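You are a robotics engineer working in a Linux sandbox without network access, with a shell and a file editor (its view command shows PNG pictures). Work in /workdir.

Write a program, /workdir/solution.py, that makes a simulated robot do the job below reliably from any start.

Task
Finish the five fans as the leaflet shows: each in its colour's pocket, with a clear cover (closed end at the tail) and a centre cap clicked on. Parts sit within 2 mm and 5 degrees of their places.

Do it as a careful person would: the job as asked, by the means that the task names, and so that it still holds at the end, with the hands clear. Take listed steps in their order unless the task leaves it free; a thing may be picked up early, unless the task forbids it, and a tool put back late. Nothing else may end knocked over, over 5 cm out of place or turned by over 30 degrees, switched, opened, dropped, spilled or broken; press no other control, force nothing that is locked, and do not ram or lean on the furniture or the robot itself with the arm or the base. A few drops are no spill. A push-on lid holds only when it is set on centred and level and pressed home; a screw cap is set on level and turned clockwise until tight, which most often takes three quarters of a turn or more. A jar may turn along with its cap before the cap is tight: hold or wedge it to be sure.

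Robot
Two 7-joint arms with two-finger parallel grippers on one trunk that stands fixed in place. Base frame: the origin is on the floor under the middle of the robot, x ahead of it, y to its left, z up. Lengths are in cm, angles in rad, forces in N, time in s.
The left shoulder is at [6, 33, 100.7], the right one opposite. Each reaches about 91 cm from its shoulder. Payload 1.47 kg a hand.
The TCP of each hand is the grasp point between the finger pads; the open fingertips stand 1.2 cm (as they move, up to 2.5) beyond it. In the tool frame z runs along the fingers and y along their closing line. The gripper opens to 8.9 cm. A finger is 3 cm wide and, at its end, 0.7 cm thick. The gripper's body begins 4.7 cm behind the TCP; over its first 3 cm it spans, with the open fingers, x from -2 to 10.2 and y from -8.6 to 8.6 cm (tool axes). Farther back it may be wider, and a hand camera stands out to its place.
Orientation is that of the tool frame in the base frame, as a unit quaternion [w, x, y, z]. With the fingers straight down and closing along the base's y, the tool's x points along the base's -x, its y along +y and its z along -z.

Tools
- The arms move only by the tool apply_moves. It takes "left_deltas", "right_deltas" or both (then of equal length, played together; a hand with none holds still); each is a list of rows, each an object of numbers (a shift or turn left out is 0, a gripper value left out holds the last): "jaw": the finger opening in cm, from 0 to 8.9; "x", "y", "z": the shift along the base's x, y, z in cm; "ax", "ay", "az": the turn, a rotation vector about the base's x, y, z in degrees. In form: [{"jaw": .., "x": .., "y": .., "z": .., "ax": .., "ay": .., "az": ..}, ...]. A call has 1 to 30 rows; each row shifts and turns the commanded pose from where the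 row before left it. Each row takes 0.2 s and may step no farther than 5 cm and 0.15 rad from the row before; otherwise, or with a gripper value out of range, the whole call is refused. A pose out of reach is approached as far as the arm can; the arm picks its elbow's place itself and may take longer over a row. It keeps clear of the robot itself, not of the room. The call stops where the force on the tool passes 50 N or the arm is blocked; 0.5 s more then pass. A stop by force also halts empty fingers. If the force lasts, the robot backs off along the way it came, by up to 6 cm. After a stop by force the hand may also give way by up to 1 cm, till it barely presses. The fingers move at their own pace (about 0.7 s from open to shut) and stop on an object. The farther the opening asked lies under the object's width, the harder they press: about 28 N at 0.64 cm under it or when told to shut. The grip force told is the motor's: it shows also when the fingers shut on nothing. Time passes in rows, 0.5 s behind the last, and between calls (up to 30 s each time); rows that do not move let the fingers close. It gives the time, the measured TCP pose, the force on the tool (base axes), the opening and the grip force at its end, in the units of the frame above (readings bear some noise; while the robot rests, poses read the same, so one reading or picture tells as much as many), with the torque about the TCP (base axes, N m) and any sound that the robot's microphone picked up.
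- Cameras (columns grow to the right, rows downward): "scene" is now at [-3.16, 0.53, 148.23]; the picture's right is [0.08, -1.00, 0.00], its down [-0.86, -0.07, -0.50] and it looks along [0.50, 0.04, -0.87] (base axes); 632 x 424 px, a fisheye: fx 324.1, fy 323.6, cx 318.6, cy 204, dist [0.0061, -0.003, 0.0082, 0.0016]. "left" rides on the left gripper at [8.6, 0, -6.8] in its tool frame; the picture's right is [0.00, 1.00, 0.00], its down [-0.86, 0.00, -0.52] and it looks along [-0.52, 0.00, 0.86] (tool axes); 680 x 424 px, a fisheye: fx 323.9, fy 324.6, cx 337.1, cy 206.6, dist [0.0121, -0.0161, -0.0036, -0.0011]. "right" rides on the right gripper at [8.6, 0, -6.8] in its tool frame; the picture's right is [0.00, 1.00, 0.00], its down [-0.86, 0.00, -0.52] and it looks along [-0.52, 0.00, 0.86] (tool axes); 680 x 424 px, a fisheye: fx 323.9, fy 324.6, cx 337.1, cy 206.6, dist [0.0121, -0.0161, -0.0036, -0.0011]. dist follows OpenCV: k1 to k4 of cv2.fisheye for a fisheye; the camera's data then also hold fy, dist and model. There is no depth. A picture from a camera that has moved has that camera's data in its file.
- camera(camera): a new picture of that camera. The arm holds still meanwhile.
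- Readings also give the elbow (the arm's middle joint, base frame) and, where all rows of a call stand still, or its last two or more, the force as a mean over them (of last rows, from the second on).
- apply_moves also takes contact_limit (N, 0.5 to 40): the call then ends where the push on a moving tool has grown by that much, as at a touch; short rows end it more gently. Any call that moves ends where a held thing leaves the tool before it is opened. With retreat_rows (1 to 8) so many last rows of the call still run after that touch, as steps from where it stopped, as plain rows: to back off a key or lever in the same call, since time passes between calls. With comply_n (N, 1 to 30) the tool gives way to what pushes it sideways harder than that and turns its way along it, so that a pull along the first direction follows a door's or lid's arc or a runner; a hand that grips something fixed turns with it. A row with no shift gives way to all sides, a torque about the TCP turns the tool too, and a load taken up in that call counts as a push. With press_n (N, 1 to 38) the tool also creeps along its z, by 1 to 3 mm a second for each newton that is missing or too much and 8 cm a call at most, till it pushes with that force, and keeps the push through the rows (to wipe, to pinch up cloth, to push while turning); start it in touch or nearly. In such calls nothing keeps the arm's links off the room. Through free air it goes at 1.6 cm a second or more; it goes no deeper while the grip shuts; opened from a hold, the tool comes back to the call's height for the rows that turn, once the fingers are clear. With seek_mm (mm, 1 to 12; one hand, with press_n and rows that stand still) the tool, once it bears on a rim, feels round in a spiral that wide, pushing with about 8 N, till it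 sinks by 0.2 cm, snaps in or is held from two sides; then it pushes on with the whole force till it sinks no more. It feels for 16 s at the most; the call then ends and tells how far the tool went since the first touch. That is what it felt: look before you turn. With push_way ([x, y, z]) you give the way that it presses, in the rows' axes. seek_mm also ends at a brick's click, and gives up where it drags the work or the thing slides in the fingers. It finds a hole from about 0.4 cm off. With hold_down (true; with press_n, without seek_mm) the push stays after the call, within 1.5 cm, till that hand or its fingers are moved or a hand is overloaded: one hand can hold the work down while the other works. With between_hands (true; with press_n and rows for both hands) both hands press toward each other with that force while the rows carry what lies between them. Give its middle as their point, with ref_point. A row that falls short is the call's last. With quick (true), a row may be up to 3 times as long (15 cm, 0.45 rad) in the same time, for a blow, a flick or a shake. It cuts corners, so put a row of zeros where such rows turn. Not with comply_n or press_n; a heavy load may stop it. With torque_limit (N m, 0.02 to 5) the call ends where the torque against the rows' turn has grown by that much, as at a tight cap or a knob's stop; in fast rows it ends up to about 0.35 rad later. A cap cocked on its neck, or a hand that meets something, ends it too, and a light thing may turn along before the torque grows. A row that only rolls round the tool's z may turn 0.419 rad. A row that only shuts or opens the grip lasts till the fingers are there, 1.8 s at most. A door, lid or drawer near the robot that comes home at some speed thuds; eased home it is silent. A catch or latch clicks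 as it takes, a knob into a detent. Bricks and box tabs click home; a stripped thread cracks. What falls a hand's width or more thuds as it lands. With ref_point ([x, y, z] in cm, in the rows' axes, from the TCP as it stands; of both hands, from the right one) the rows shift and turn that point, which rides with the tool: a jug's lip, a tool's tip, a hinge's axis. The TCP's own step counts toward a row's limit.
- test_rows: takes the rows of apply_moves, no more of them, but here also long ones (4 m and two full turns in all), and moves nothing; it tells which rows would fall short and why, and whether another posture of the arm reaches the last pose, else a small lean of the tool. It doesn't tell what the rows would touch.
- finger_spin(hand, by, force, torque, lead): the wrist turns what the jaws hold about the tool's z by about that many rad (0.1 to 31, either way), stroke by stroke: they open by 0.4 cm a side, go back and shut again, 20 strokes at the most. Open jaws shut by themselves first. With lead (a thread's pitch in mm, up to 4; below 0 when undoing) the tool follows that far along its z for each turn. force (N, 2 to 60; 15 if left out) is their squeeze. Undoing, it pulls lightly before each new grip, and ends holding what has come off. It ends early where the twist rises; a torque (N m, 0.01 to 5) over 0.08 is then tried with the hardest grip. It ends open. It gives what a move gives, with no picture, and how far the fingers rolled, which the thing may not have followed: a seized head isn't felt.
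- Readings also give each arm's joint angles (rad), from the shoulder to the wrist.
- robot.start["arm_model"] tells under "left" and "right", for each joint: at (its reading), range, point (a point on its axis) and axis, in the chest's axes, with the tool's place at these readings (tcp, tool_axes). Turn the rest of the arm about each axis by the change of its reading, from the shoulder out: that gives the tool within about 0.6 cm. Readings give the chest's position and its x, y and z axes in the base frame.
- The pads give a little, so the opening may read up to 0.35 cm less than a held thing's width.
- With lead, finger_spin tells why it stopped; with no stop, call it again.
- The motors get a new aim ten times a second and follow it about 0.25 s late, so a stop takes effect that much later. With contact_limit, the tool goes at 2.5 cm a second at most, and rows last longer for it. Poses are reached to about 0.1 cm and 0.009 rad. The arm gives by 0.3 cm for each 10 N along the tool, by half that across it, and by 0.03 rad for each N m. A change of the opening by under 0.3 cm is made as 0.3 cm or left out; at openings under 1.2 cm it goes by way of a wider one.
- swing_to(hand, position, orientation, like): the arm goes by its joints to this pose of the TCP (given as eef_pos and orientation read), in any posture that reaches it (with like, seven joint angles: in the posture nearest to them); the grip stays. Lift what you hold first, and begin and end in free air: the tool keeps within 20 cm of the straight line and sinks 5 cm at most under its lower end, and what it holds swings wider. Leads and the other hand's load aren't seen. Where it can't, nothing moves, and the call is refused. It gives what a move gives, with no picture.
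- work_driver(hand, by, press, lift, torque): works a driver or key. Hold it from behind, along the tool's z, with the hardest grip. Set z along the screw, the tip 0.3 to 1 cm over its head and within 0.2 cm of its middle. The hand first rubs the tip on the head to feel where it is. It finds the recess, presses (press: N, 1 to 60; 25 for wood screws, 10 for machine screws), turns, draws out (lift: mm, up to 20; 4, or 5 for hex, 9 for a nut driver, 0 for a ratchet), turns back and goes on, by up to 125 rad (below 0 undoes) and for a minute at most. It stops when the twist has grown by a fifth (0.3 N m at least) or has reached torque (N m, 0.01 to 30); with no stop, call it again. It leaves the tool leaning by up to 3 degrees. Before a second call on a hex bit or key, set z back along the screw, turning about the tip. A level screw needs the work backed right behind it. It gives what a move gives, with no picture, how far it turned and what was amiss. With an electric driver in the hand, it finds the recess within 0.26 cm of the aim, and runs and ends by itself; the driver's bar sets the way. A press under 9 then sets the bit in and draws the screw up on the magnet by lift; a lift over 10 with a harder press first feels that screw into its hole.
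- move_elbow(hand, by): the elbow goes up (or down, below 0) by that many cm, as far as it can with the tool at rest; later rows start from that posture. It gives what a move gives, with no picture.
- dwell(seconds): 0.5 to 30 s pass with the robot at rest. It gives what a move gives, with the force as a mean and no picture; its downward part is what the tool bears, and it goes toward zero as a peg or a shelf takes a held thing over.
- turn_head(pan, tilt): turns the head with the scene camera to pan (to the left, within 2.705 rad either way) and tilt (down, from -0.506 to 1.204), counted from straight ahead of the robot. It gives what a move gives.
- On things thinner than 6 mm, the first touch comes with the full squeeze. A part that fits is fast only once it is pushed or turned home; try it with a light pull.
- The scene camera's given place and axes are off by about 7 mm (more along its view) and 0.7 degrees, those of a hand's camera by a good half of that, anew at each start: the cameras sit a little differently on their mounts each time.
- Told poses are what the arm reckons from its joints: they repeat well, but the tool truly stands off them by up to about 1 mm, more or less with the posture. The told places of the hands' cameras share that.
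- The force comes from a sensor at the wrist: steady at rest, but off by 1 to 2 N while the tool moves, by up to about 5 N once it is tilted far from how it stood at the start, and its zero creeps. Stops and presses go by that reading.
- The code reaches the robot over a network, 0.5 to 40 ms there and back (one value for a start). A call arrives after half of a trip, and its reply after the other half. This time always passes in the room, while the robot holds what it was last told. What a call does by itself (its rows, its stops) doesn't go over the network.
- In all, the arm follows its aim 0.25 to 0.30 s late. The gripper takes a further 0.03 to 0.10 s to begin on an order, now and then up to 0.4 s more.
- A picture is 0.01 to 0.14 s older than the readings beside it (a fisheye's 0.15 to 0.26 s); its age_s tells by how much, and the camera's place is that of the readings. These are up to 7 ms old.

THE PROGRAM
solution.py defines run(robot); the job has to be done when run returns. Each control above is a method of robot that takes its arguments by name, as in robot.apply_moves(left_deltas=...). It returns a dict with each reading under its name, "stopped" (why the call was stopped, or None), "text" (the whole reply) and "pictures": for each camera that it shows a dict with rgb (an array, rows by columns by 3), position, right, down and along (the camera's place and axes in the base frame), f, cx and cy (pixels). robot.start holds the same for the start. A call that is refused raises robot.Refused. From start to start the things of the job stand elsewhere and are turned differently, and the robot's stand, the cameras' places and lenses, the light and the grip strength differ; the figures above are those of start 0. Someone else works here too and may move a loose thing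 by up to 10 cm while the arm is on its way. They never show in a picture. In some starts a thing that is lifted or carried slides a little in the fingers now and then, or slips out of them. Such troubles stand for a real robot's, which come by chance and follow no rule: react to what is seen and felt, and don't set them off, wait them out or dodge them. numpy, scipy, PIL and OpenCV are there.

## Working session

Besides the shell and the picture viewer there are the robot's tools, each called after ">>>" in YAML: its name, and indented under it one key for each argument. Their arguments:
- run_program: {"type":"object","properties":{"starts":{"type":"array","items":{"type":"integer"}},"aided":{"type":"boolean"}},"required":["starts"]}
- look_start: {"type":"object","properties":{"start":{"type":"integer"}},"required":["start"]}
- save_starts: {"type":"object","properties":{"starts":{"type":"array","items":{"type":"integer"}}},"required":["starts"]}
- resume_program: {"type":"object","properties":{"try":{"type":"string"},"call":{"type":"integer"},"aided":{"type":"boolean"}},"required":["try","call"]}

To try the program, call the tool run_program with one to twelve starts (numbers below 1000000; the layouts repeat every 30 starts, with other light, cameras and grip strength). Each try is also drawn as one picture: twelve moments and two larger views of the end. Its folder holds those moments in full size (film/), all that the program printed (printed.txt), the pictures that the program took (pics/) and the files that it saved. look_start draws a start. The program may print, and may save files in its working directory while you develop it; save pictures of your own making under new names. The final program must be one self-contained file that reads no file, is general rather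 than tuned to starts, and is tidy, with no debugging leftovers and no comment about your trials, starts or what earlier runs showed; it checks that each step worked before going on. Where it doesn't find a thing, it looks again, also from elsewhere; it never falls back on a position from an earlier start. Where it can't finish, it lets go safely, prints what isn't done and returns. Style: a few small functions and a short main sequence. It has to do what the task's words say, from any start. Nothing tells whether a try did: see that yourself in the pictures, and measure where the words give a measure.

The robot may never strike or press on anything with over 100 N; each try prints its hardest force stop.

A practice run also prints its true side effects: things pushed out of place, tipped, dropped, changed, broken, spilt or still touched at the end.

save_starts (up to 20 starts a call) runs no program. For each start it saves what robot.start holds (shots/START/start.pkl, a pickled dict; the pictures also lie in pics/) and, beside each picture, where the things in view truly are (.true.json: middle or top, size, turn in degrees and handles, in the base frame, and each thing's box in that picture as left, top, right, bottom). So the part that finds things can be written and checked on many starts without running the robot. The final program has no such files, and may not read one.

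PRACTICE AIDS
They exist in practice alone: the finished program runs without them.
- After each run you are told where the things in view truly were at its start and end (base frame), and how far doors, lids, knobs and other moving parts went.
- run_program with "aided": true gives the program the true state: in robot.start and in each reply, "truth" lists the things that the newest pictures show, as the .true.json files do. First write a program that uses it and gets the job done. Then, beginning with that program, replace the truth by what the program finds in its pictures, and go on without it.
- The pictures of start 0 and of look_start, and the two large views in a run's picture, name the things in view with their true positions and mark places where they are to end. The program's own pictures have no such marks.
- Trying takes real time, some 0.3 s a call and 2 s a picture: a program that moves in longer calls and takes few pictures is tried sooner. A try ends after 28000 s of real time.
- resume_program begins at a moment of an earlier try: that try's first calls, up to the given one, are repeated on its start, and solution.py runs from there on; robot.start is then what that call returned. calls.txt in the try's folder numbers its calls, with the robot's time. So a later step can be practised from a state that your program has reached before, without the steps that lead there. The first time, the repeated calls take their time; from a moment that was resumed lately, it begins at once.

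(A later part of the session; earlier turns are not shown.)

```bash
cd /workdir && ls && wc -l src/*.py && cat build.sh && cat src/a_geo.py src/b_vision.py
```

```text
build.sh
dev
pics
runs
shots
solution.py
src
start0
v
  178 src/a_geo.py
  136 src/b_vision.py
  271 src/c_arm.py
  196 src/d_look.py
  120 src/e_plan.py
  235 src/f_skill.py
   47 src/z_debug.py
 1183 total
#!/bin/bash
cd /workdir
if [ "$1" = final ]; then cat src/[a-y]_*.py | grep -v '#D$' > solution.py; else cat src/*.py > solution.py; fi
python3 -c "import ast;ast.parse(open('solution.py').read())" && wc -l solution.py
"""Finish five hand fans: seat each in its colour's pocket, then click on its cover and its cap.

Poses are 4 x 4 matrices in the base frame; lengths are in cm, angles in degrees. A part's own frame
lies on its underside: a fan's under the head with x from tail to head, a cover's in the middle with
x toward the open end. The fixture's frame lies on the plate, under the middle pocket's head.
"""
from dataclasses import dataclass
from functools import lru_cache
from itertools import product

import cv2
import numpy as np
from numpy.linalg import inv, norm
from scipy.ndimage import gaussian_filter, gaussian_filter1d, maximum_filter
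from scipy.spatial.transform import Rotation


class Setback(Exception):
    """A step did not go as planned."""


# ---------------------------------------------------------------- geometry

def frame_of(rotation, position):
    return np.block([[rotation, np.reshape(position, (3, 1))], [np.array([0.0, 0.0, 0.0, 1.0])]])


def pose(x=0.0, y=0.0, z=0.0, yaw=0.0, pitch=0.0, roll=0.0):
    frame = np.eye(4)
    frame[:3, :3] = Rotation.from_euler("ZYX", [yaw, pitch, roll], degrees=True).as_matrix()
    frame[:3, 3] = x, y, z
    return frame


def offset(origin, frame):
    """The x, y, z, yaw, pitch and roll of a frame as seen from another."""
    local = inv(origin) @ frame
    return np.r_[local[:3, 3], Rotation.from_matrix(local[:3, :3]).as_euler("ZYX", degrees=True)]


def apply(frame, points):
    return points @ np.swapaxes(frame[..., :3, :3], -1, -2) + frame[..., None, :3, 3]


def bearing(vector):
    return np.degrees(np.arctan2(vector[1], vector[0]))


def apart(a, b):
    return norm(a[:2, 3] - b[:2, 3])


def line(start, end, z, step=0.6):
    """Edge pieces, each a pair of close points; seen from above the bright side is on their left."""
    start, end = np.r_[start, z], np.r_[end, z]
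    count = max(1, round(norm(end - start) / step))
    return start + (end - start) * ((np.arange(count)[:, None] + [0.5, 0.51]) / count)[..., None]


def arc(radius, z, start=0, end=360, count=24):
    angle = np.radians(start + (end - start) * (np.arange(count)[:, None] + [0.5, 0.51]) / count)
    return np.stack([radius * np.cos(angle), radius * np.sin(angle), np.full_like(angle, z)], -1)


def box(x0, x1, y0, y1, z, step=0.6):
    """A rectangle's edges; z is one height, or those of the sides at y0, x1, y1 and x0."""
    corners = [(x0, y0), (x1, y0), (x1, y1), (x0, y1), (x0, y0)]
    return np.vstack([line(a, b, h, step) for a, b, h in zip(corners, corners[1:], np.broadcast_to(z, 4))])


def slab(x0, x1, y0, y1, z):
    return np.array([(x0, y0, z), (x1, y0, z), (x1, y1, z), (x0, y1, z)])


# ---------------------------------------------------------------- the things of the job

TABLE = 74.0
PLATE = TABLE + 1.0
POCKETS = [pose(y=7.5 * n) for n in (2, 1, 0, -1, -2)]
GUIDE_BLOCKS = [(-11.4, -10.0, 1.59, 2.1), (-11.4, -10.0, -2.1, -1.59), (-12.69, -12.25, -1.0, 1.0)]
GUIDE_ARCS = [np.vstack([arc(3.1, 0.875, a - 20, a + 20, 4), arc(2.635, 0.875, a + 20, a - 20, 4)])
              for a in (0, 110, -110)]
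POCKET_EDGES = np.vstack([box(-15.3, -13.2, -2.8, 2.8, 0.0), *GUIDE_ARCS,
                          *(box(*block, 0.875) for block in GUIDE_BLOCKS)])
HEAD_EDGES = np.vstack([arc(2.57, 6.05, -120, 120), arc(2.11, 6.05, 360, 0), arc(1.145, 6.2, count=16)])
FAN_EDGES = np.vstack([HEAD_EDGES, box(-11.97, -3.0, -1.35, 1.35, 3.3)[np.r_[0:15, 19:38]]])
HANDLE_INSIDE = box(-11.82, -3.0, -1.19, 1.19, 3.3)[np.r_[0:15, 19:38], ::-1]


def cover_edges(eye):
    """A wall that faces the eye shows down to its foot, a grazed one blurs; the open end has no wall."""
    edges = [line((4.78, -1.1), (4.78, 1.1), 1.08, 0.25),
             line((-4.81, 1.1), (-4.81, -1.1), 0.0 if eye[0] < -4.8 else 1.12, 0.25)]
    for side in (1, -1):
        slant = (side * eye[1] - 1.6) / abs(eye[2])
        if not 0.12 < slant < 0.4:
            y, z = (1.55, 1.0) if slant < 0.4 else (1.6, 0.0)
            edges.append(line((side * 4.5, side * y), (-side * 4.5, side * y), z, 0.75))
    return np.vstack(edges)


def cover_outline(eye):
    """Those edges of a cover that look the same whichever way round it lies."""
    edges = cover_edges(eye)
    return edges[~((np.abs(edges[:, 0, 0]) > 4.7) & (edges[:, 0, 0] * eye[0] > 4.8 ** 2))]


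def tray_edges(eye):
    facing = [eye[1] < -9.2, eye[0] > 15.5, eye[1] > 9.2, eye[0] < -15.5]
    return box(-15.5, 15.5, -9.2, 9.2, np.where(facing, 0.0, 0.9), 1.0)[:, ::-1]


def leaflet_edges(_):
    foot = line((-9.65, 21), (-9.65, -21), 0.0, 1.5)
    left, right = (line((-9.65, y), (-7.0, y), 0.0, 0.3) for y in (21, -21))
    sides = np.vstack([left[:, ::-1], right])
    sides[..., 2] = (sides[..., 0] + 9.65) / 0.364
    return np.vstack([foot, sides])


@dataclass(eq=False)
class Kind:
    name: str
    edges: object                   # its visible edges, given the eye's place in its own frame
    tops: list                      # its solid shape, as flat polygons
    tint: tuple = (0.3, 0.4, 0.3)   # the mix of red, green and blue in which it stands out
    seat: np.ndarray = None         # its finished place in a fan's frame
    levels: tuple = ()              # the heights above the table at which it may lie
    sag: float = 0.0                # how much lower it may come to hang if it slides in the fingers


FIXTURE = Kind("fixture", lambda _: np.vstack([apply(pocket, POCKET_EDGES) for pocket in POCKETS]),
               [slab(-15.6, 4.0, -19.3, 19.3, 0.0)]
               + [apply(pocket, top) for pocket in POCKETS
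                  for top in [slab(*block, 0.9) for block in GUIDE_BLOCKS] + [a[:, 0] for a in GUIDE_ARCS]])
TRAY = Kind("tray", tray_edges,
            [slab(-15.5, 15.5, -9.2, 9.2, 0.4)] + [slab(s * 15.2, s * 15.5, -9.2, 9.2, 0.9) for s in (-1, 1)]
            + [slab(-15.5, 15.5, s * 8.9, s * 9.2, 0.9) for s in (-1, 1)], tint=(-1.0, 1.0, 0.3))
LEAFLET = Kind("leaflet", leaflet_edges,
               [slab(-9.65 + 0.364 * z, 9.65 - 0.364 * z, -21, 21, z + 1.0) for z in range(0, 26)])
NEIGHBOUR = Kind("next workplace", None, [slab(-25, 35, 56.5, 90, 2.0), slab(14, 35, 68, 90, 26.0)])
FAN = Kind("fan", lambda _: np.vstack([FAN_EDGES, HANDLE_INSIDE]),
           [arc(2.6, 6.1)[:, 0], arc(0.7, 6.8)[:, 0], slab(-12.0, 0.0, -1.35, 1.35, 3.3)],
           seat=pose(), levels=(0.2, 1.4), sag=3.0)
COVER = Kind("cover", cover_edges, [slab(-4.8, 4.8, -1.6, 1.6, 1.2)],
             seat=pose(x=-7.4, z=2.5), levels=(0.2, 1.4, 4.1), sag=1.0)
CAP = Kind("cap", lambda _: arc(1.145, 0.85), [arc(1.2, 0.9)[:, 0]], tint=(1.0, 0.0, 0.0),
           seat=pose(z=6.2), levels=(0.2, 1.2, 4.7, 7.4), sag=0.3)
FAN_HEAD = Kind("fan", lambda _: HEAD_EDGES, [])
COVER_OUTLINE = Kind("cover", cover_outline, [])


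# ---------------------------------------------------------------- the hand's shape, in the tool frame

TIP = 2.55      # how far the gripping fingertips stand beyond the TCP
DOWNWARD = pose(roll=180)
CAMERA = pose(8.6, 0.0, -6.8)


def fingers(jaw):
    """The corners of the tip, the shaft and the linkage of both fingers."""
    tip, inner = np.interp(jaw, [0.0, 3.2, 5.2, 7.0, 8.9], [2.5, TIP, 2.3, 1.9, 1.3]), jaw / 2
    across = np.linspace(-1.5, 1.5, 7)
    parts = [list(product(across, (inner, inner + 0.7), (tip, tip - 1.1))),
             list(product(across, (inner, inner + 1.3), (tip - 1.1, tip - 2.6, tip - 4.2))),
             list(product((-1.5, 1.5), (inner, inner + 1.3), (tip - 4.2, tip - 6.0)))
             + list(product((-0.7, 0.7), [5.3 + 0.39 * jaw], [-3.7 - 0.3 * jaw, -7.0]))]
    return [np.array(part) * (1, side, 1) for part in parts for side in (1, -1)]


def hand_points(jaw):
    """Points on the fingers, the gripper's body, the camera and the wrist."""
    body = [product((-2.4, 0, 2.4), np.linspace(-5.2, 5.2, 7), (-4.5, -7.5)),
            product((-3.8, 0, 3.8), (-4.8, 0, 4.8), (-11, -15, -19, -23, -27)),
            product((7.3, 9.0, 10.8), (-1.6, 0, 1.6), (-6.5, -8.5)),
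            product([-5.7], (-2, 0, 2), (-8.2, -12)),
            product((-9, -13), (-6, 0, 6), (-20, -25, -30))]
    return np.vstack(fingers(jaw) + [list(points) for points in body])


# ---------------------------------------------------------------- vision

class View:
    """A fisheye picture and its camera; what the fingers hide is masked out."""

    def __init__(self, picture, mount=np.eye(4), tool=None, jaw=0.0):
        axes = np.transpose([picture["right"], picture["down"], picture["along"]])
        self.told = frame_of(Rotation.from_matrix(axes).as_matrix(), picture["position"])
        self.frame = self.told @ mount
        self.rgb = np.float32(picture["rgb"])
        self.focal, self.centre = np.array([picture["f"], picture["fy"]]), np.array([picture["cx"], picture["cy"]])
        self.lens = [*picture["dist"][::-1], 1.0]
        self.free = np.zeros(self.rgb.shape[:2], np.float32)
        cv2.circle(self.free, np.int32(self.centre).tolist(), 315, 1, -1)
        if tool is not None:
            self.free[385:] = 0
            for corners in fingers(jaw):
                cv2.fillConvexPoly(self.free, cv2.convexHull(np.int32(self.project(apply(tool, corners)))), 0)
        self.free = cv2.erode(self.free, np.ones((9, 9)), borderValue=0)

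    def pixels(self, local):
        radius = norm(local[..., :2], axis=-1, keepdims=True) + 1e-9
        angle = np.minimum(np.arctan2(radius, local[..., 2:]), 1.3)
        return local[..., :2] / radius * angle * np.polyval(self.lens, angle ** 2) * self.focal + self.centre

    def project(self, points):
        return self.pixels(apply(inv(self.frame), points))

    def eye(self, frame):
        return (inv(frame) @ self.frame)[:3, 3]


def sample(image, pixels):
    return cv2.remap(image, np.float32(pixels), None, cv2.INTER_CUBIC)


def find_edges(view, grey, pieces, reach):
    """Look to both sides of each edge piece (camera frame) for the true edge, within reach pixels."""
    ends = view.pixels(pieces)
    along = (ends[:, 1] - ends[:, 0]) / (norm(ends[:, 1] - ends[:, 0], axis=1, keepdims=True) + 1e-12)
    outward = along[:, ::-1] * (-1, 1)
    steps = np.arange(-reach - 1.5, reach + 1.6, 0.25)
    across = ends[:, :1] + steps[:, None] * outward[:, None]
    profile = np.mean([sample(grey, across + side * along[:, None]) for side in (-1, 0, 1)], 0)
    fall = -4 * gaussian_filter1d(profile, 2.5, order=1, mode="nearest")
    peak = 6 + np.argmax((fall * np.exp(-0.5 * (steps / reach) ** 2))[:, 6:-6], 1)
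    rows = np.arange(len(peak))
    for _ in range(4):
        peak = np.clip(peak + np.sign(fall[rows, peak + 1] - fall[rows, peak - 1]).astype(int), 1, len(steps) - 2)
    before, top, after = (fall[rows, peak + k] for k in (-1, 0, 1))
    shift = steps[peak] + 0.25 * np.clip(0.5 * (before - after) / np.minimum(before - 2 * top + after, -1e-6), -1, 1)
    visible = sample(view.free, ends[:, :1])[:, 0] > 0.5
    found = visible & (top > 0.025 * (np.abs(profile[rows, peak]) + 30)) & (np.abs(shift) < reach)
    return ends[:, 0] + shift[:, None] * outward, outward, found, visible


def align(views, kind, placed, spread, reaches):
    """Find the parameters for which a thing's edges match the pictures.

    placed(parameters) gives the thing's pose in each camera's frame; spread says how far each
    parameter may be from zero. Returns the parameters and the share of visible edges that match.
    """
    spread = np.array(spread, float)
    guess, greys = np.zeros(len(spread)), [view.rgb @ np.float32(kind.tint) for view in views]
    for reach in reaches:
        frames = placed(guess)
        shapes = [kind.edges(inv(frame)[:3, 3]) for frame in frames]
        edges = [find_edges(*seen, apply(frame, shape), reach) for *seen, frame, shape in zip(views, greys, frames, shapes)]
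        target, outward, found, visible = (np.concatenate(column) for column in zip(*edges))

        def misses(parameters):
            at = [view.pixels(apply(frame, shape[:, 0])) for view, frame, shape in zip(views, placed(parameters), shapes)]
            return np.sum((np.vstack(at) - target) * outward, 1)[found]

        miss = misses(guess)
        slope = np.transpose([misses(guess + 1e-3 * step) - miss for step in np.diag(spread)]) / 1e-3
        change = np.zeros(len(spread))
        for scale in np.geomspace(reach, max(0.4, reach / 5), 6):
            weighted = slope.T / (1 + ((miss + slope @ change) / scale) ** 2) / max(1.0, scale) ** 2
            change = -np.linalg.solve(weighted @ slope + np.eye(len(spread)), weighted @ miss + guess / spread)
        guess = guess + change * spread
    return guess, np.sum(np.abs(miss + slope @ change) < 1.0) / max(visible.sum(), 0.25 * len(shapes[0]))


LYING = (1.0, 1.0, 0.3, 8.0, 0.3, 0.3)
PROPPED = (1.0, 1.0, 0.5, 8.0, 6.0, 6.0)


def fit(views, kind, guess, spread=LYING, reaches=(8, 5, 3, 2, 2)):
    """Refine a thing's pose from pictures; returns the pose and how well it matches, from 0 to 1."""
    seen_from = [inv(view.frame) @ guess for view in views]
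    change, match = align(views, kind, lambda p: seen_from @ pose(*p), spread, reaches)
    return guess @ pose(*change), match


def slopes(views, kind, grid):
    """The direction of rising brightness at each point of a level grid, averaged over the views."""
    total, count = 0.0, 0.01
    for view in views:
        pixels = view.project(grid)
        grey = np.log(np.maximum(sample(cv2.blur(view.rgb @ np.float32(kind.tint), (2, 2)), pixels + 0.5), 0) + 20)
        free = cv2.erode(np.float32(sample(view.free, pixels) > 0.5), np.ones((3, 3)))
        rise = np.array([gaussian_filter(grey, 0.8, order) for order in ((1, 0), (0, 1))])
        total, count = total + free * rise / (norm(rise, axis=0) + 0.06), count + free
    return np.float32(total / np.maximum(count, 1.0))


def sweep(views, kind, area, z, yaws, cell=0.25):
    """Likely poses of a thing that lies at height z within area (x0, x1, y0, y1), the best first."""
    shape = FAN_EDGES if kind is FAN else kind.edges((0.0, 0.0, 100.0))
    rim = int(norm(shape[:, 0, :2], axis=1).max() / cell) + 2
    xs, ys = (np.arange(low - rim * cell, high + rim * cell, cell) for low, high in (area[:2], area[2:]))
    heights = np.round(shape[:, 0, 2] * 2) / 2
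    maps = {h: slopes(views, kind, np.stack(np.meshgrid(xs, ys, z + h, indexing="ij"), -1)[:, :, 0]) for h in set(heights)}
    rows, columns = len(xs) - 2 * rim, len(ys) - 2 * rim
    scores = np.zeros((len(yaws), rows, columns), np.float32)
    for score, yaw in zip(scores, yaws):
        for (start, end), h in zip(apply(pose(yaw=yaw), shape), heights):
            (i, j), (dx, dy) = np.int32(np.round(start[:2] / cell)) + rim, (end - start)[:2] / norm(end - start)
            rise = maps[h][:, i:i + rows, j:j + columns]
            score += float(dx) * rise[1] - float(dy) * rise[0]
    peaks = np.argwhere((scores == maximum_filter(scores, 9, mode=("wrap", "nearest", "nearest"))) & (scores > 0))
    peaks = peaks[np.argsort(-scores[tuple(peaks.T)])]
    return [pose(xs[i + rim], ys[j + rim], z, yaws[k]) for k, i, j in peaks[:200]]


def colour(views, points):
    """The hue of the surface at these points, as log ratios of red and blue to green."""
    shades = []
    for view in views:
        pixels = view.project(points)[None]
        shades += list(sample(view.rgb, pixels)[sample(view.free, pixels) > 0.5])
    shades = np.log(np.maximum(shades, 1.0))
    return np.median(shades[:, [0, 2]] - shades[:, [1]], 0)
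```

```bash
cd /workdir && cat src/c_arm.py src/d_look.py
```

```text
# ---------------------------------------------------------------- the arms

def raised(frame, height):
    return pose(z=height) @ frame


class Arm:
    """One arm: its kinematics, its last readings and its elementary moves."""

    def __init__(self, robot, name):
        self.robot, self.name = robot, name
        model = robot.start["arm_model"][name]
        chest = frame_of(np.transpose(robot.start["chest axes"]), robot.start["chest position"])
        self.pivots, self.axes = apply(chest, np.array(model["point"])), model["axis"] @ chest[:3, :3].T
        self.axes /= norm(self.axes, axis=1, keepdims=True)
        self.model_joints, self.limits = np.array(model["at"]), np.transpose(model["range"])
        self.model_tool = chest @ frame_of(np.transpose(model["tool_axes"]), model["tcp"])
        self.twists = np.zeros((7, 4, 4))
        self.twists[:, :3, :3], self.twists[:, :3, 3] = np.cross(np.eye(3), self.axes[:, None]), np.cross(self.pivots, self.axes)
        self.shoulder, self.side = self.pivots[0], np.sign(self.pivots[0, 1])
        self.home = pose(38, 52 * self.side, TABLE + 30, 20 * self.side, -10) @ DOWNWARD
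        self.mount = np.eye(4)      # the hand camera's true place, seen from its told place
        self.zeros = np.zeros(7)    # how far the joints truly stand off their readings
        self.load = None            # the part in the fingers
        self.hold = np.eye(4)       # the tool's pose in that part's frame
        self.span = 0.0             # the opening at which it was gripped
        self.snapped = False        # whether something was heard to click
        self.read(robot.start)

    def read(self, reply):
        turn = Rotation.from_quat(np.roll(reply[f"{self.name}_orientation"], -1)).as_matrix()
        self.tool = frame_of(turn, reply[f"{self.name}_eef_pos"])
        self.jaw, self.joints = reply[f"{self.name}_width"], np.array(reply[f"{self.name}_joint angles"])
        self.snapped |= "snap" in reply["text"]
        self.stopped, self.force = reply.get("stopped"), norm(reply[f"{self.name}_force"])
        if self.load:
            self.load.pose = self.tool @ inv(self.hold)
            if "left the tool" in (self.stopped or "") or self.jaw < self.span - 0.6:
                self.load = None
                raise Setback("the part slipped out of the fingers")

    def links(self, joints):
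        """Where each link has moved from the model's posture, for many sets of joint angles."""
        angles = (joints - self.model_joints)[..., None, None]
        links = np.eye(4) + np.sin(angles) * self.twists + (1 - np.cos(angles)) * (self.twists @ self.twists)
        for k in range(1, 7):
            links[:, k] = links[:, k - 1] @ links[:, k]
        return links

    def tools(self, joints):
        return self.links(joints)[:, 6] @ self.model_tool

    def misreckoning(self, joints):
        """The small moves from where the hand is told to be to where it truly is."""
        return self.tools(joints + self.zeros) @ inv(self.tools(joints))

    def solve(self, tools, joints, relax=0.0):
        """Joint angles for many tool poses, starting from guesses; NaN where a pose is out of reach."""
        for _ in range(24):
            links = self.links(joints)
            tool = links[:, 6] @ self.model_tool
            axes = (links[..., :3, :3] @ self.axes[..., None])[..., 0]
            levers = tool[:, None, :3, 3] - apply(links, self.pivots[:, None])[:, :, 0]
            effect = np.concatenate([np.cross(axes, levers) / 30, axes], 2).swapaxes(1, 2)
            error = np.c_[(tools - tool)[:, :3, 3] / 30, np.cross(tool[:, :3, :3], tools[:, :3, :3], axis=1).sum(2) / 2]
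            wish = (-relax * joints * [0, 0, 1, 0, 1, 0, 0])[..., None]
            gram = effect @ effect.swapaxes(1, 2) + 1e-4 * np.eye(6)
            step = (wish + effect.swapaxes(1, 2) @ np.linalg.solve(gram, error[..., None] - effect @ wish))[..., 0]
            joints = joints + step / np.maximum(1, np.abs(step).max(1, keepdims=True) / 0.4)
        good = np.all((joints > self.limits[0]) & (joints < self.limits[1]), 1) & (norm(tools - tool, axis=(1, 2)) < 0.15)
        return np.where(good[:, None], joints, np.nan)

    def postures(self, tools):
        """The plainest postures for many tool poses, with room left to every joint limit; else NaN."""
        azimuth = np.radians(bearing((tools[:, :3, 3] - self.shoulder).T))
        spin = azimuth - np.arctan2(tools[:, 0, 1], -tools[:, 1, 1])
        joints = np.tile([0.0, 0.6, 0.0, 1.7, 0.0, 0.5, 0.0], (len(tools), 1))
        joints[:, [0, 6]] = np.sign(self.axes[0, 2]) * np.c_[azimuth, (spin + np.pi) % (2 * np.pi) - np.pi]
        joints = self.solve(tools, joints, 0.7)
        roomy = np.all((joints > self.limits[0] + 0.08) & (joints < self.limits[1] - 0.08), 1)
        return np.where((roomy & (joints[:, 3] > 0.55) & (joints[:, 3] < 2.9))[:, None], joints, np.nan)

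    def strain(self, tools):
        """How awkward each tool pose is, mainly by how straight the elbow is; infinite if out of reach."""
        joints = self.postures(tools)
        return np.nan_to_num(3 * np.maximum(1.3 - joints[:, 3], 0) ** 2 + 0.3 * norm(joints[:, [2, 4]], axis=1), nan=np.inf)

    def rows(self, rows, **options):
        self.read(self.robot.apply_moves(**{f"{self.name}_deltas": rows}, **options))

    def shift(self, goal, step=2.0, **options):
        """Go straight to a tool pose near by; returns how far above it the tool ended."""
        move = np.r_[(goal - self.tool)[:3, 3], Rotation.from_matrix((goal @ inv(self.tool))[:3, :3]).as_rotvec(degrees=True)]
        count = int(min(30, max(norm(move[:3]) / step, norm(move[3:]) / min(7.0, 7 * step)) + 1))
        self.rows([dict(zip(("x", "y", "z", "ax", "ay", "az"), (move / count).tolist()))] * count, **options)
        return self.tool[2, 3] - goal[2, 3]

    def swing(self, goal, joints):
        turn = np.roll(Rotation.from_matrix(goal[:3, :3]).as_quat(), 1)
        try:
            self.read(self.robot.swing_to(hand=self.name, position=goal[:3, 3].tolist(), orientation=turn.tolist(),
                                          like=joints.tolist()))
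        except self.robot.Refused as e:
            note("refused", e)  #D
            self.shift(goal, 4.0)
        if norm((goal - self.tool)[:3, 3]) > 1.0 or self.force > 7: note("swing missed", (goal - self.tool)[:3, 3], self.force, self.stopped)  #D
        if self.stopped or self.force > 12 or norm((goal - self.tool)[:3, 3]) > 3.0:
            raise Setback(f"the {self.name} arm was held up on its way")

    def go_home(self):
        """Rise above everything on the table and swing to the rest pose."""
        if self.tool[2, 3] < self.home[2, 3] - 5:
            self.shift(raised(self.tool, self.home[2, 3] - self.tool[2, 3]))
        self.swing(self.home, self.postures(self.home[None])[0])

    def set_jaw(self, opening):
        self.rows([{"jaw": float(opening)}])

    def look(self):
        self.read(self.robot.dwell(seconds=0.5))
        return View(self.robot.camera(camera=self.name)["pictures"][self.name], self.mount, self.tool, self.jaw)


# ---------------------------------------------------------------- the bench and the ways across it

@dataclass(eq=False)
class Thing:
    kind: Kind
    pose: np.ndarray
    pocket: int = None      # where a fan belongs by its colour


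class Bench:
    """The arms, and what is known to stand on the table."""

    def __init__(self, robot):
        self.robot = robot
        self.arms = [Arm(robot, "left"), Arm(robot, "right")]
        self.fixture = None     # its pose
        self.labels = {}        # the hues of the pockets' labels in each arm's camera
        self.furniture, self.loose = [], []
        self.placed = {}        # finished parts by (kind, pocket)
        self.busy = None        # the part of a step that has not ended yet
        self.disturbed = False  # whether a part may have come to lie on top of something

    def seat(self, kind, pocket):
        return self.fixture @ POCKETS[pocket] @ kind.seat

    def parts(self):
        return [*self.loose, *self.placed.values()]

    def lacks(self, kind):
        """Whether some part of this kind has not been found."""
        return sum(part.kind is kind for part in self.parts()) < len(POCKETS)

    def relief(self, margin, without=None, extra=()):
        """A function that gives the height of whatever stands within margin of each point."""
        cell, corner = 0.12, np.array([0.0, -90.0])
        things = [thing for thing in self.furniture + self.parts() if thing is not without]
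        heights = np.full((950, 1550), TABLE, np.float32)
        for top in sorted([apply(t.pose, top) for t in things for top in t.kind.tops] + [*extra], key=lambda top: top[:, 2].max()):
            outline = [np.int32(np.round((top[:, :2] - corner) / cell))[:, ::-1]]
            cv2.fillPoly(heights, outline, top[:, 2].max())
            cv2.polylines(heights, outline, True, top[:, 2].max(), max(1, round(2 * margin / cell)))

        def height_at(points):
            index = np.clip(np.int32(np.round((points[..., :2] - corner) / cell)), 0, np.array(heights.shape) - 1)
            return heights[index[..., 0], index[..., 1]]
        return height_at


def depth_in(relief, frames, points):
    """How deep the points, carried by each of the frames, lie in the relief; below 0 when they are clear."""
    placed = apply(frames, points)
    return np.max(relief(placed) - placed[..., 2], -1)


def above(place, kind):
    """Where a carried part stops over its place, clear of it even if it sags."""
    return raised(place, 1.9 + kind.sag)


def underside(kind):
    """Points on the outline of a part's underside."""
    return np.vstack([line(a[:2], b[:2], 0.0, 0.8)[:, 0] for top in kind.tops for a, b in zip(top, np.roll(top, 1, 0))])


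def between(start, goal, turn=0.0):
    """Close tool poses on the straight way from start to goal, turning by turn about the vertical."""
    rest = Rotation.from_matrix((inv(start) @ pose(yaw=-turn) @ goal)[:3, :3]).as_rotvec()
    count = int(np.ceil(max(norm((goal - start)[:3, 3]) / 1.5, abs(turn) / 5, norm(rest) / 0.09) - 1e-6))
    frames, shares = np.tile(goal, (count, 1, 1)), np.arange(1, count + 1)[:, None] / max(count, 1)
    if count:
        frames[:, :3, :3] = (Rotation.from_rotvec(shares * [0, 0, turn], degrees=True).as_matrix() @ start[:3, :3]
                             @ Rotation.from_rotvec(shares * rest).as_matrix())
        frames[:, :3, 3] = start[:3, 3] + shares * (goal - start)[:3, 3]
    return frames


def ways(bench, start, goal, turn, points, gap, load, low):
    """The best few finely divided ways between two tool poses that keep a gap to all things.

    A way may back out toward the robot first and come in from there. A low one keeps to the lower end's height.
    """
    relief, found = bench.relief(gap, load), []
    lanes = bench.fixture[0, 3] + np.array([50, 0, -19, -23, -29])
    for out, back in product(set(np.minimum(lanes, start[0, 3])), set(np.minimum(lanes, goal[0, 3]))):
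        corners = [start, pose(x=out - start[0, 3]) @ start, pose(x=back - goal[0, 3]) @ goal, goal]
        way = np.concatenate([[start], *map(between, corners, corners[1:], (0, turn, 0)), [goal]])
        if low:
            way[:, 2, 3] = min(start[2, 3], goal[2, 3])
        index = np.arange(len(way))
        lift = np.maximum(depth_in(relief, way, points) + gap, 0)
        lift = np.max(lift - np.maximum(np.abs(index - index[:, None]) - 2, 0), 1)
        way[:, 2, 3] += lift
        way[[0, -1], 2, 3] = np.maximum(way[[0, -1], 2, 3], (start[2, 3], goal[2, 3]))
        cost = np.sum(1 + (lift ** 2 if load else lift / 20))
        found.append((cost, np.concatenate([[start], between(start, way[0]), way, between(way[-1], goal)])))
    return [way for _, way in sorted(found, key=lambda way: way[0])[:10]]


def swings(arm, way, joints, points, relief, gap):
    """Few (pose, joints) steps along a way, so that swinging between them neither strays far nor nears things."""
    swept = arm.tools(np.linspace(joints[0], joints[-1], len(way)))
    astray = norm(apply(way, points) - apply(swept, points), axis=2).max(1)
    faults = (astray * (astray > np.where(depth_in(relief, swept, points) > -gap / 2, 0.3, 4 * gap)))[1:-1]
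    if not faults.any():
        return [(way[-1], joints[-1])]
    k = 1 + np.argmax(faults)
    return [step for part in (slice(k + 1), slice(k, None))
            for step in swings(arm, way[part], joints[part], points, relief, gap)]


def route(bench, arm, start, goal, load=None, hold=None):
    """The best clear way that the arm can follow between two tool poses, as (pose, joints) steps, or None."""
    first, last = arm.postures(np.array([start, goal]))
    first = arm.joints if start is arm.tool else first
    if np.isnan(first + last).any():
        return None
    headings = np.unwrap(bearing(arm.tools(np.linspace(first, last, 12))[:, :3, 1].T), period=360)
    points = hand_points(3.0 if load else arm.jaw)
    if load:
        points = np.vstack([points, apply(inv(hold), underside(load.kind) - (0, 0, load.kind.sag))])
    for gap, low in [(1.0, True), (0.5, True), (1.0, False)] if load else [(2.5, False), (1.0, False), (0.5, False)]:
        for way in ways(bench, start, goal, headings[-1] - headings[0], points, gap, load, low):
            joints = arm.solve(way, np.linspace(first, last, len(way)))
            if np.all(np.abs(np.diff(joints, axis=0)) < 0.5):
                return swings(arm, way, joints, points, bench.relief(gap / 2, load), gap)
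    return None


def travel(bench, arm, goal):
    """Go to a tool pose by a clear way; from a cramped posture, by way of the rest pose."""
    steps = route(bench, arm, arm.tool, goal, arm.load, arm.hold)
    if steps is None:
        note("by way of home", arm.joints)  #D
        arm.go_home()
        steps = route(bench, arm, arm.tool, goal, arm.load, arm.hold)
    if steps is None:
        raise Setback(f"the {arm.name} arm has no clear way")
    for step in steps:
        arm.swing(*step)


def use(bench, arm):
    """Send the other arm out of the way."""
    for other in bench.arms:
        if other is not arm and apart(other.tool, other.home) > 2:
            travel(bench, other, other.home)


# ---------------------------------------------------------------- looking round

def aimed(target, distance, yaw, tilt):
    """The tool pose whose camera looks at the target from this distance."""
    tool = pose(*target, yaw, -tilt) @ DOWNWARD
    return tool @ pose(0.52 * distance, 0, -0.86 * distance) @ inv(CAMERA)


def find_fixture(bench):
    """Find the fixture with the head's camera, turning the head if need be."""
    for pan, tilt in [(0.0, 0.9), (0.4, 0.9), (-0.4, 0.9), (0.0, 0.6)]:
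        bench.robot.turn_head(pan=pan, tilt=tilt)
        bench.robot.dwell(seconds=0.5)
        view = View(bench.robot.camera(camera="scene")["pictures"]["scene"])
        guesses = sweep([view], FIXTURE, (40, 90, -35, 35), PLATE, np.arange(-21, 22, 1.5), 0.3)[:3]
        found, match = max((fit([view], FIXTURE, guess, (1, 1, 0.1, 2, 0.1, 0.1), (3, 2, 2)) for guess in guesses),
                           key=lambda result: result[1])
        note("fixture", offset(np.eye(4), found), match)  #D
        if match > 0.6:
            bench.fixture = found
            bench.furniture = [Thing(FIXTURE, found), Thing(NEIGHBOUR, found), Thing(LEAFLET, found @ pose(22, 0, -1))]
            return
    raise Setback("the fixture is not to be seen")


def likely_zeros(arm, joints):
    """A basis for the errors of the joints' zeros, of such a size that the tool stands off by under a millimetre."""
    effect = np.array([(arm.tools(joints + step) - arm.tools(joints))[:, :3, 3].ravel() for step in 0.004 * np.eye(7)])
    return 0.004 * np.linalg.cholesky(inv(effect @ effect.T / len(joints) / 0.02 ** 2 + np.eye(7)))


def calibrate(bench, arm):
    """Work out the errors of the hand camera's place and of the joints from views of the empty fixture."""
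    use(bench, arm)
    views, joints = [], []
    for y, distance, yaw, tilt in [(6, 28, -20, 25), (14, 24, -70, 5), (6, 24, -30, 5),
                                   (0, 30, -30, 40), (2, 26, 10, 10), (12, 24, 40, 20)]:
        tool = aimed(apply(bench.fixture, np.array([[-7, y * arm.side, 0]]))[0], distance, yaw * arm.side, tilt)
        if route(bench, arm, arm.tool, tool):
            travel(bench, arm, tool)
            views.append(arm.look())
            joints.append(arm.joints)
    if len(views) < 3:
        raise Setback(f"the {arm.name} camera cannot be brought over the fixture")
    area = np.repeat(bench.fixture[:2, 3], 2) + [-4, 4, -4, 4]
    guess = sweep(views[:1], FIXTURE, area, PLATE, bearing(bench.fixture[:, 0]) + np.arange(-3, 4), 0.4)[0]
    told, basis = np.array([view.told for view in views]), likely_zeros(arm, np.array(joints))

    def adopt(parameters):
        arm.mount, arm.zeros = pose(*parameters[:6]), basis @ parameters[12:]
        bench.fixture = bench.furniture[0].pose = guess @ pose(*parameters[6:12])
        for view, frame in zip(views, arm.misreckoning(np.array(joints)) @ told @ arm.mount):
            view.frame = frame
        return [inv(view.frame) @ bench.fixture for view in views]

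    best, match = align(views, FIXTURE, adopt, [0.5] * 6 + [1, 1, 0.02, 2, 0.02, 0.02] + [1] * 7, (14, 10, 6, 4, 3, 2, 1.5, 1.5))
    adopt(best)
    note("calibrated", len(views), best[:6], offset(np.eye(4), bench.fixture)[:4], np.degrees(arm.zeros), match)  #D
    if match < 0.6:
        raise Setback(f"the {arm.name} camera could not be calibrated")
    border = box(-15.05, -13.45, -2.55, 2.55, 0.0)[:, 0]
    bench.labels[arm] = [colour(views, apply(bench.fixture @ pocket, border)) for pocket in POCKETS]
    return views


def find_furniture(bench, views):
    """Find the leaflet behind the fixture and the tray beside it."""
    del bench.furniture[2:]
    for kind, area in (LEAFLET, (12, 34, -12, 12)), (TRAY, (-20, 20, -50, -22)):
        guess = sweep(views, kind, np.repeat(bench.fixture[:2, 3], 2) + area, TABLE, np.arange(-21, 22, 1.5))[0]
        found, match = fit(views, kind, guess, (1, 1, 0.02, 3, 0.02, 0.02))
        note(kind.name, offset(np.eye(4), found), match)  #D
        if match < 0.4:
            raise Setback(f"the {kind.name} is not to be seen")
        bench.furniture.append(Thing(kind, found))


def lookout(bench, arm, target, eye):
    """A clear tool pose with the camera at eye, or farther back or nearer to the arm if need be; else None."""
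    relief = bench.relief(3.0)
    for share, scale in product(np.linspace(0, 1, 6), (1.0, 1.2, 1.45)):
        place = target + scale * (eye - target)
        outward = (place - arm.shoulder) * (1, 1, 0)
        place += share * outward * (50 / norm(outward) - 1)
        tilt = 23 + np.degrees(np.arctan2((target - place) @ outward / norm(outward), (place - target)[2]))
        tool = pose(*place, bearing(outward), -np.clip(tilt, -5, 50)) @ DOWNWARD @ inv(CAMERA)
        if depth_in(relief, tool, hand_points(8.9)) < -3 and route(bench, arm, arm.home, tool):
            return tool
    return None


def look_round(bench, sights):
    """Take a view for each (target, eye) with the nearer arm; returns that arm and the views."""
    arm = min(bench.arms, key=lambda arm: norm(np.mean(sights, (0, 1)) - arm.shoulder))
    use(bench, arm)
    views = []
    for target, eye in sights:
        tool = lookout(bench, arm, target, eye)
        if tool is not None:
            travel(bench, arm, tool)
            if arm.jaw < 8:
                arm.set_jaw(8.9)
            views.append(arm.look())
            views[-1].frame = arm.misreckoning(arm.joints[None])[0] @ views[-1].frame
    if not views:
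        raise Setback("there is no place to look from")
    return arm, views


def overlap(a, b):
    """Whether two things would take up the same room."""
    outlines = [cv2.convexHull(np.float32(apply(t.pose, underside(t.kind))[:, :2])) for t in (a, b)]
    shared = cv2.intersectConvexConvex(*outlines)[0]
    return shared > 0.3 * min(map(cv2.contourArea, outlines)) and abs(a.pose[2, 3] - b.pose[2, 3]) < 2


def best_fit(views, kind, guess):
    """Fit a part from several headings round the guess; it lies level unless it is clearly propped up."""
    turns = {FAN: (0, -6, 6), COVER: (0, 180), CAP: (0,)}[kind]
    results = [(*fit(views, kind, guess @ pose(yaw=turn), spread), bonus)
               for turn in turns for spread, bonus in ((LYING, 0.06), (PROPPED, 0.0))]
    return max(results, key=lambda result: result[1] + result[2])[:2]


def detect(views, kind, area, level, known):
    """The parts of one kind that lie about level above the table within an area, apart from known things."""
    yaws = {FAN: np.arange(0, 360, 4), COVER: np.arange(0, 180, 6), CAP: [0]}[kind]
    found, failures, least = [], 0, 0.7 if kind is FAN else 0.78
    for guess in sweep(views, kind, area, TABLE + level, yaws):
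        taken = known + [thing for thing, match in found if match > 0.8]
        if failures < (16 if kind is FAN else 7) and not any(overlap(Thing(kind, guess), thing) for thing in taken):
            place, match = best_fit(views, kind, guess)
            found += [(Thing(kind, place), match)] if match > least else []
            failures += match <= least
    parts = []
    for thing, match in sorted(found, key=lambda result: -result[1]):
        if not any(overlap(thing, other) for other in known + parts):
            parts.append(thing)
            check("found %.2f" % match, thing.kind, thing.pose)  #D
    return parts


def survey(bench, spots):
    """Look at these spots of the table from three sides each, and note the loose parts round them."""
    spots = np.array(spots)
    arm, views = look_round(bench, [(np.r_[spot, TABLE], np.r_[spot + side, TABLE + 27])
                                    for spot in spots for side in [(-15, 0), (5, 14), (5, -14)]])
    area = np.c_[spots.min(0) - 20, spots.max(0) + 20].ravel()
    area[3] = min(area[3], bench.fixture[1, 3] + 56)
    bench.loose = [thing for thing in bench.loose if norm(thing.pose[:2, 3] - spots, axis=1).min() > 10]
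    for kind in FAN, COVER, CAP:
        for level in kind.levels if bench.disturbed else kind.levels[:1]:
            if bench.lacks(kind):
                bench.loose += detect(views, kind, area, level, bench.parts())
    for fan in [thing for thing in bench.loose if thing.kind is FAN and thing.pocket is None]:
        hue = colour(views, apply(fan.pose, arc(2.35, 6.05)[:, 0]))
        fan.pocket = int(np.argmin(norm(bench.labels[arm] - hue, axis=1)))
        note("hue", np.float64(norm(bench.labels[arm] - hue, axis=1)))  #D


def survey_side(bench, side):
    """Survey the table to the left (1) or right (-1) of the fixture, or the fixture and its front (0)."""
    survey(bench, bench.fixture[:2, 3] + ([(-20, 37 * side), (14, 37 * side)] if side else [(-24, 0), (-5, 0)]))


def refit(views, kind, guess, spread, least=0.55):
    """The true pose of a thing that should be about at the guess."""
    found, match = fit(views, kind, guess, spread, (12, 8, 5, 3, 2, 2))
    check("refit %.2f" % match, kind, found, guess)  #D
    if match < least:
        raise Setback(f"the {kind.name} is not where it should be")
    return found


def wall_shows(view, cover, end):
    """How far one end of a cover is brighter than the ground, as a share of the top; None if it isn't seen."""
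    eye = view.eye(cover)
    rows = [[(end * x, y, z) for y in np.linspace(-0.8, 0.8, 9)] for x, z in [(5.3, 0.0), (4.8, 0.5), (3.5, 1.2)]]
    pixels = view.project(apply(cover, np.array(rows)))
    if end * eye[0] - 4.8 < 0.35 * eye[2] or sample(view.free, pixels).min() < 0.5:
        return None
    ground, face, top = np.median(sample(view.rgb, pixels).sum(2), 1)
    note("wall", end, (end * eye[0] - 4.8) / eye[2], eye, ground, face, top, (face - ground) / max(top - ground, 30))  #D
    return (face - ground) / max(top - ground, 30)


def tell_ends(bench, cover):
    """Look at a cover from beyond both its ends, and turn its frame so that x points to the open one."""
    _, views = look_round(bench, [apply(cover.pose, np.array([[end * 4.8, 0, 0], [end * 19, 0, 19]])) for end in (1, -1)])
    cover.pose = refit(views, COVER_OUTLINE, cover.pose, (0.5, 0.5, 0.15, 3.0, 0.3, 0.3))
    walls = [(end, wall_shows(view, cover.pose, end)) for view in views for end in (1, -1)]
    if sum(end * (wall - 0.12) for end, wall in walls if wall is not None) > 0:
        cover.pose = cover.pose @ pose(yaw=180)
    check("ends", COVER, cover.pose)  #D
```

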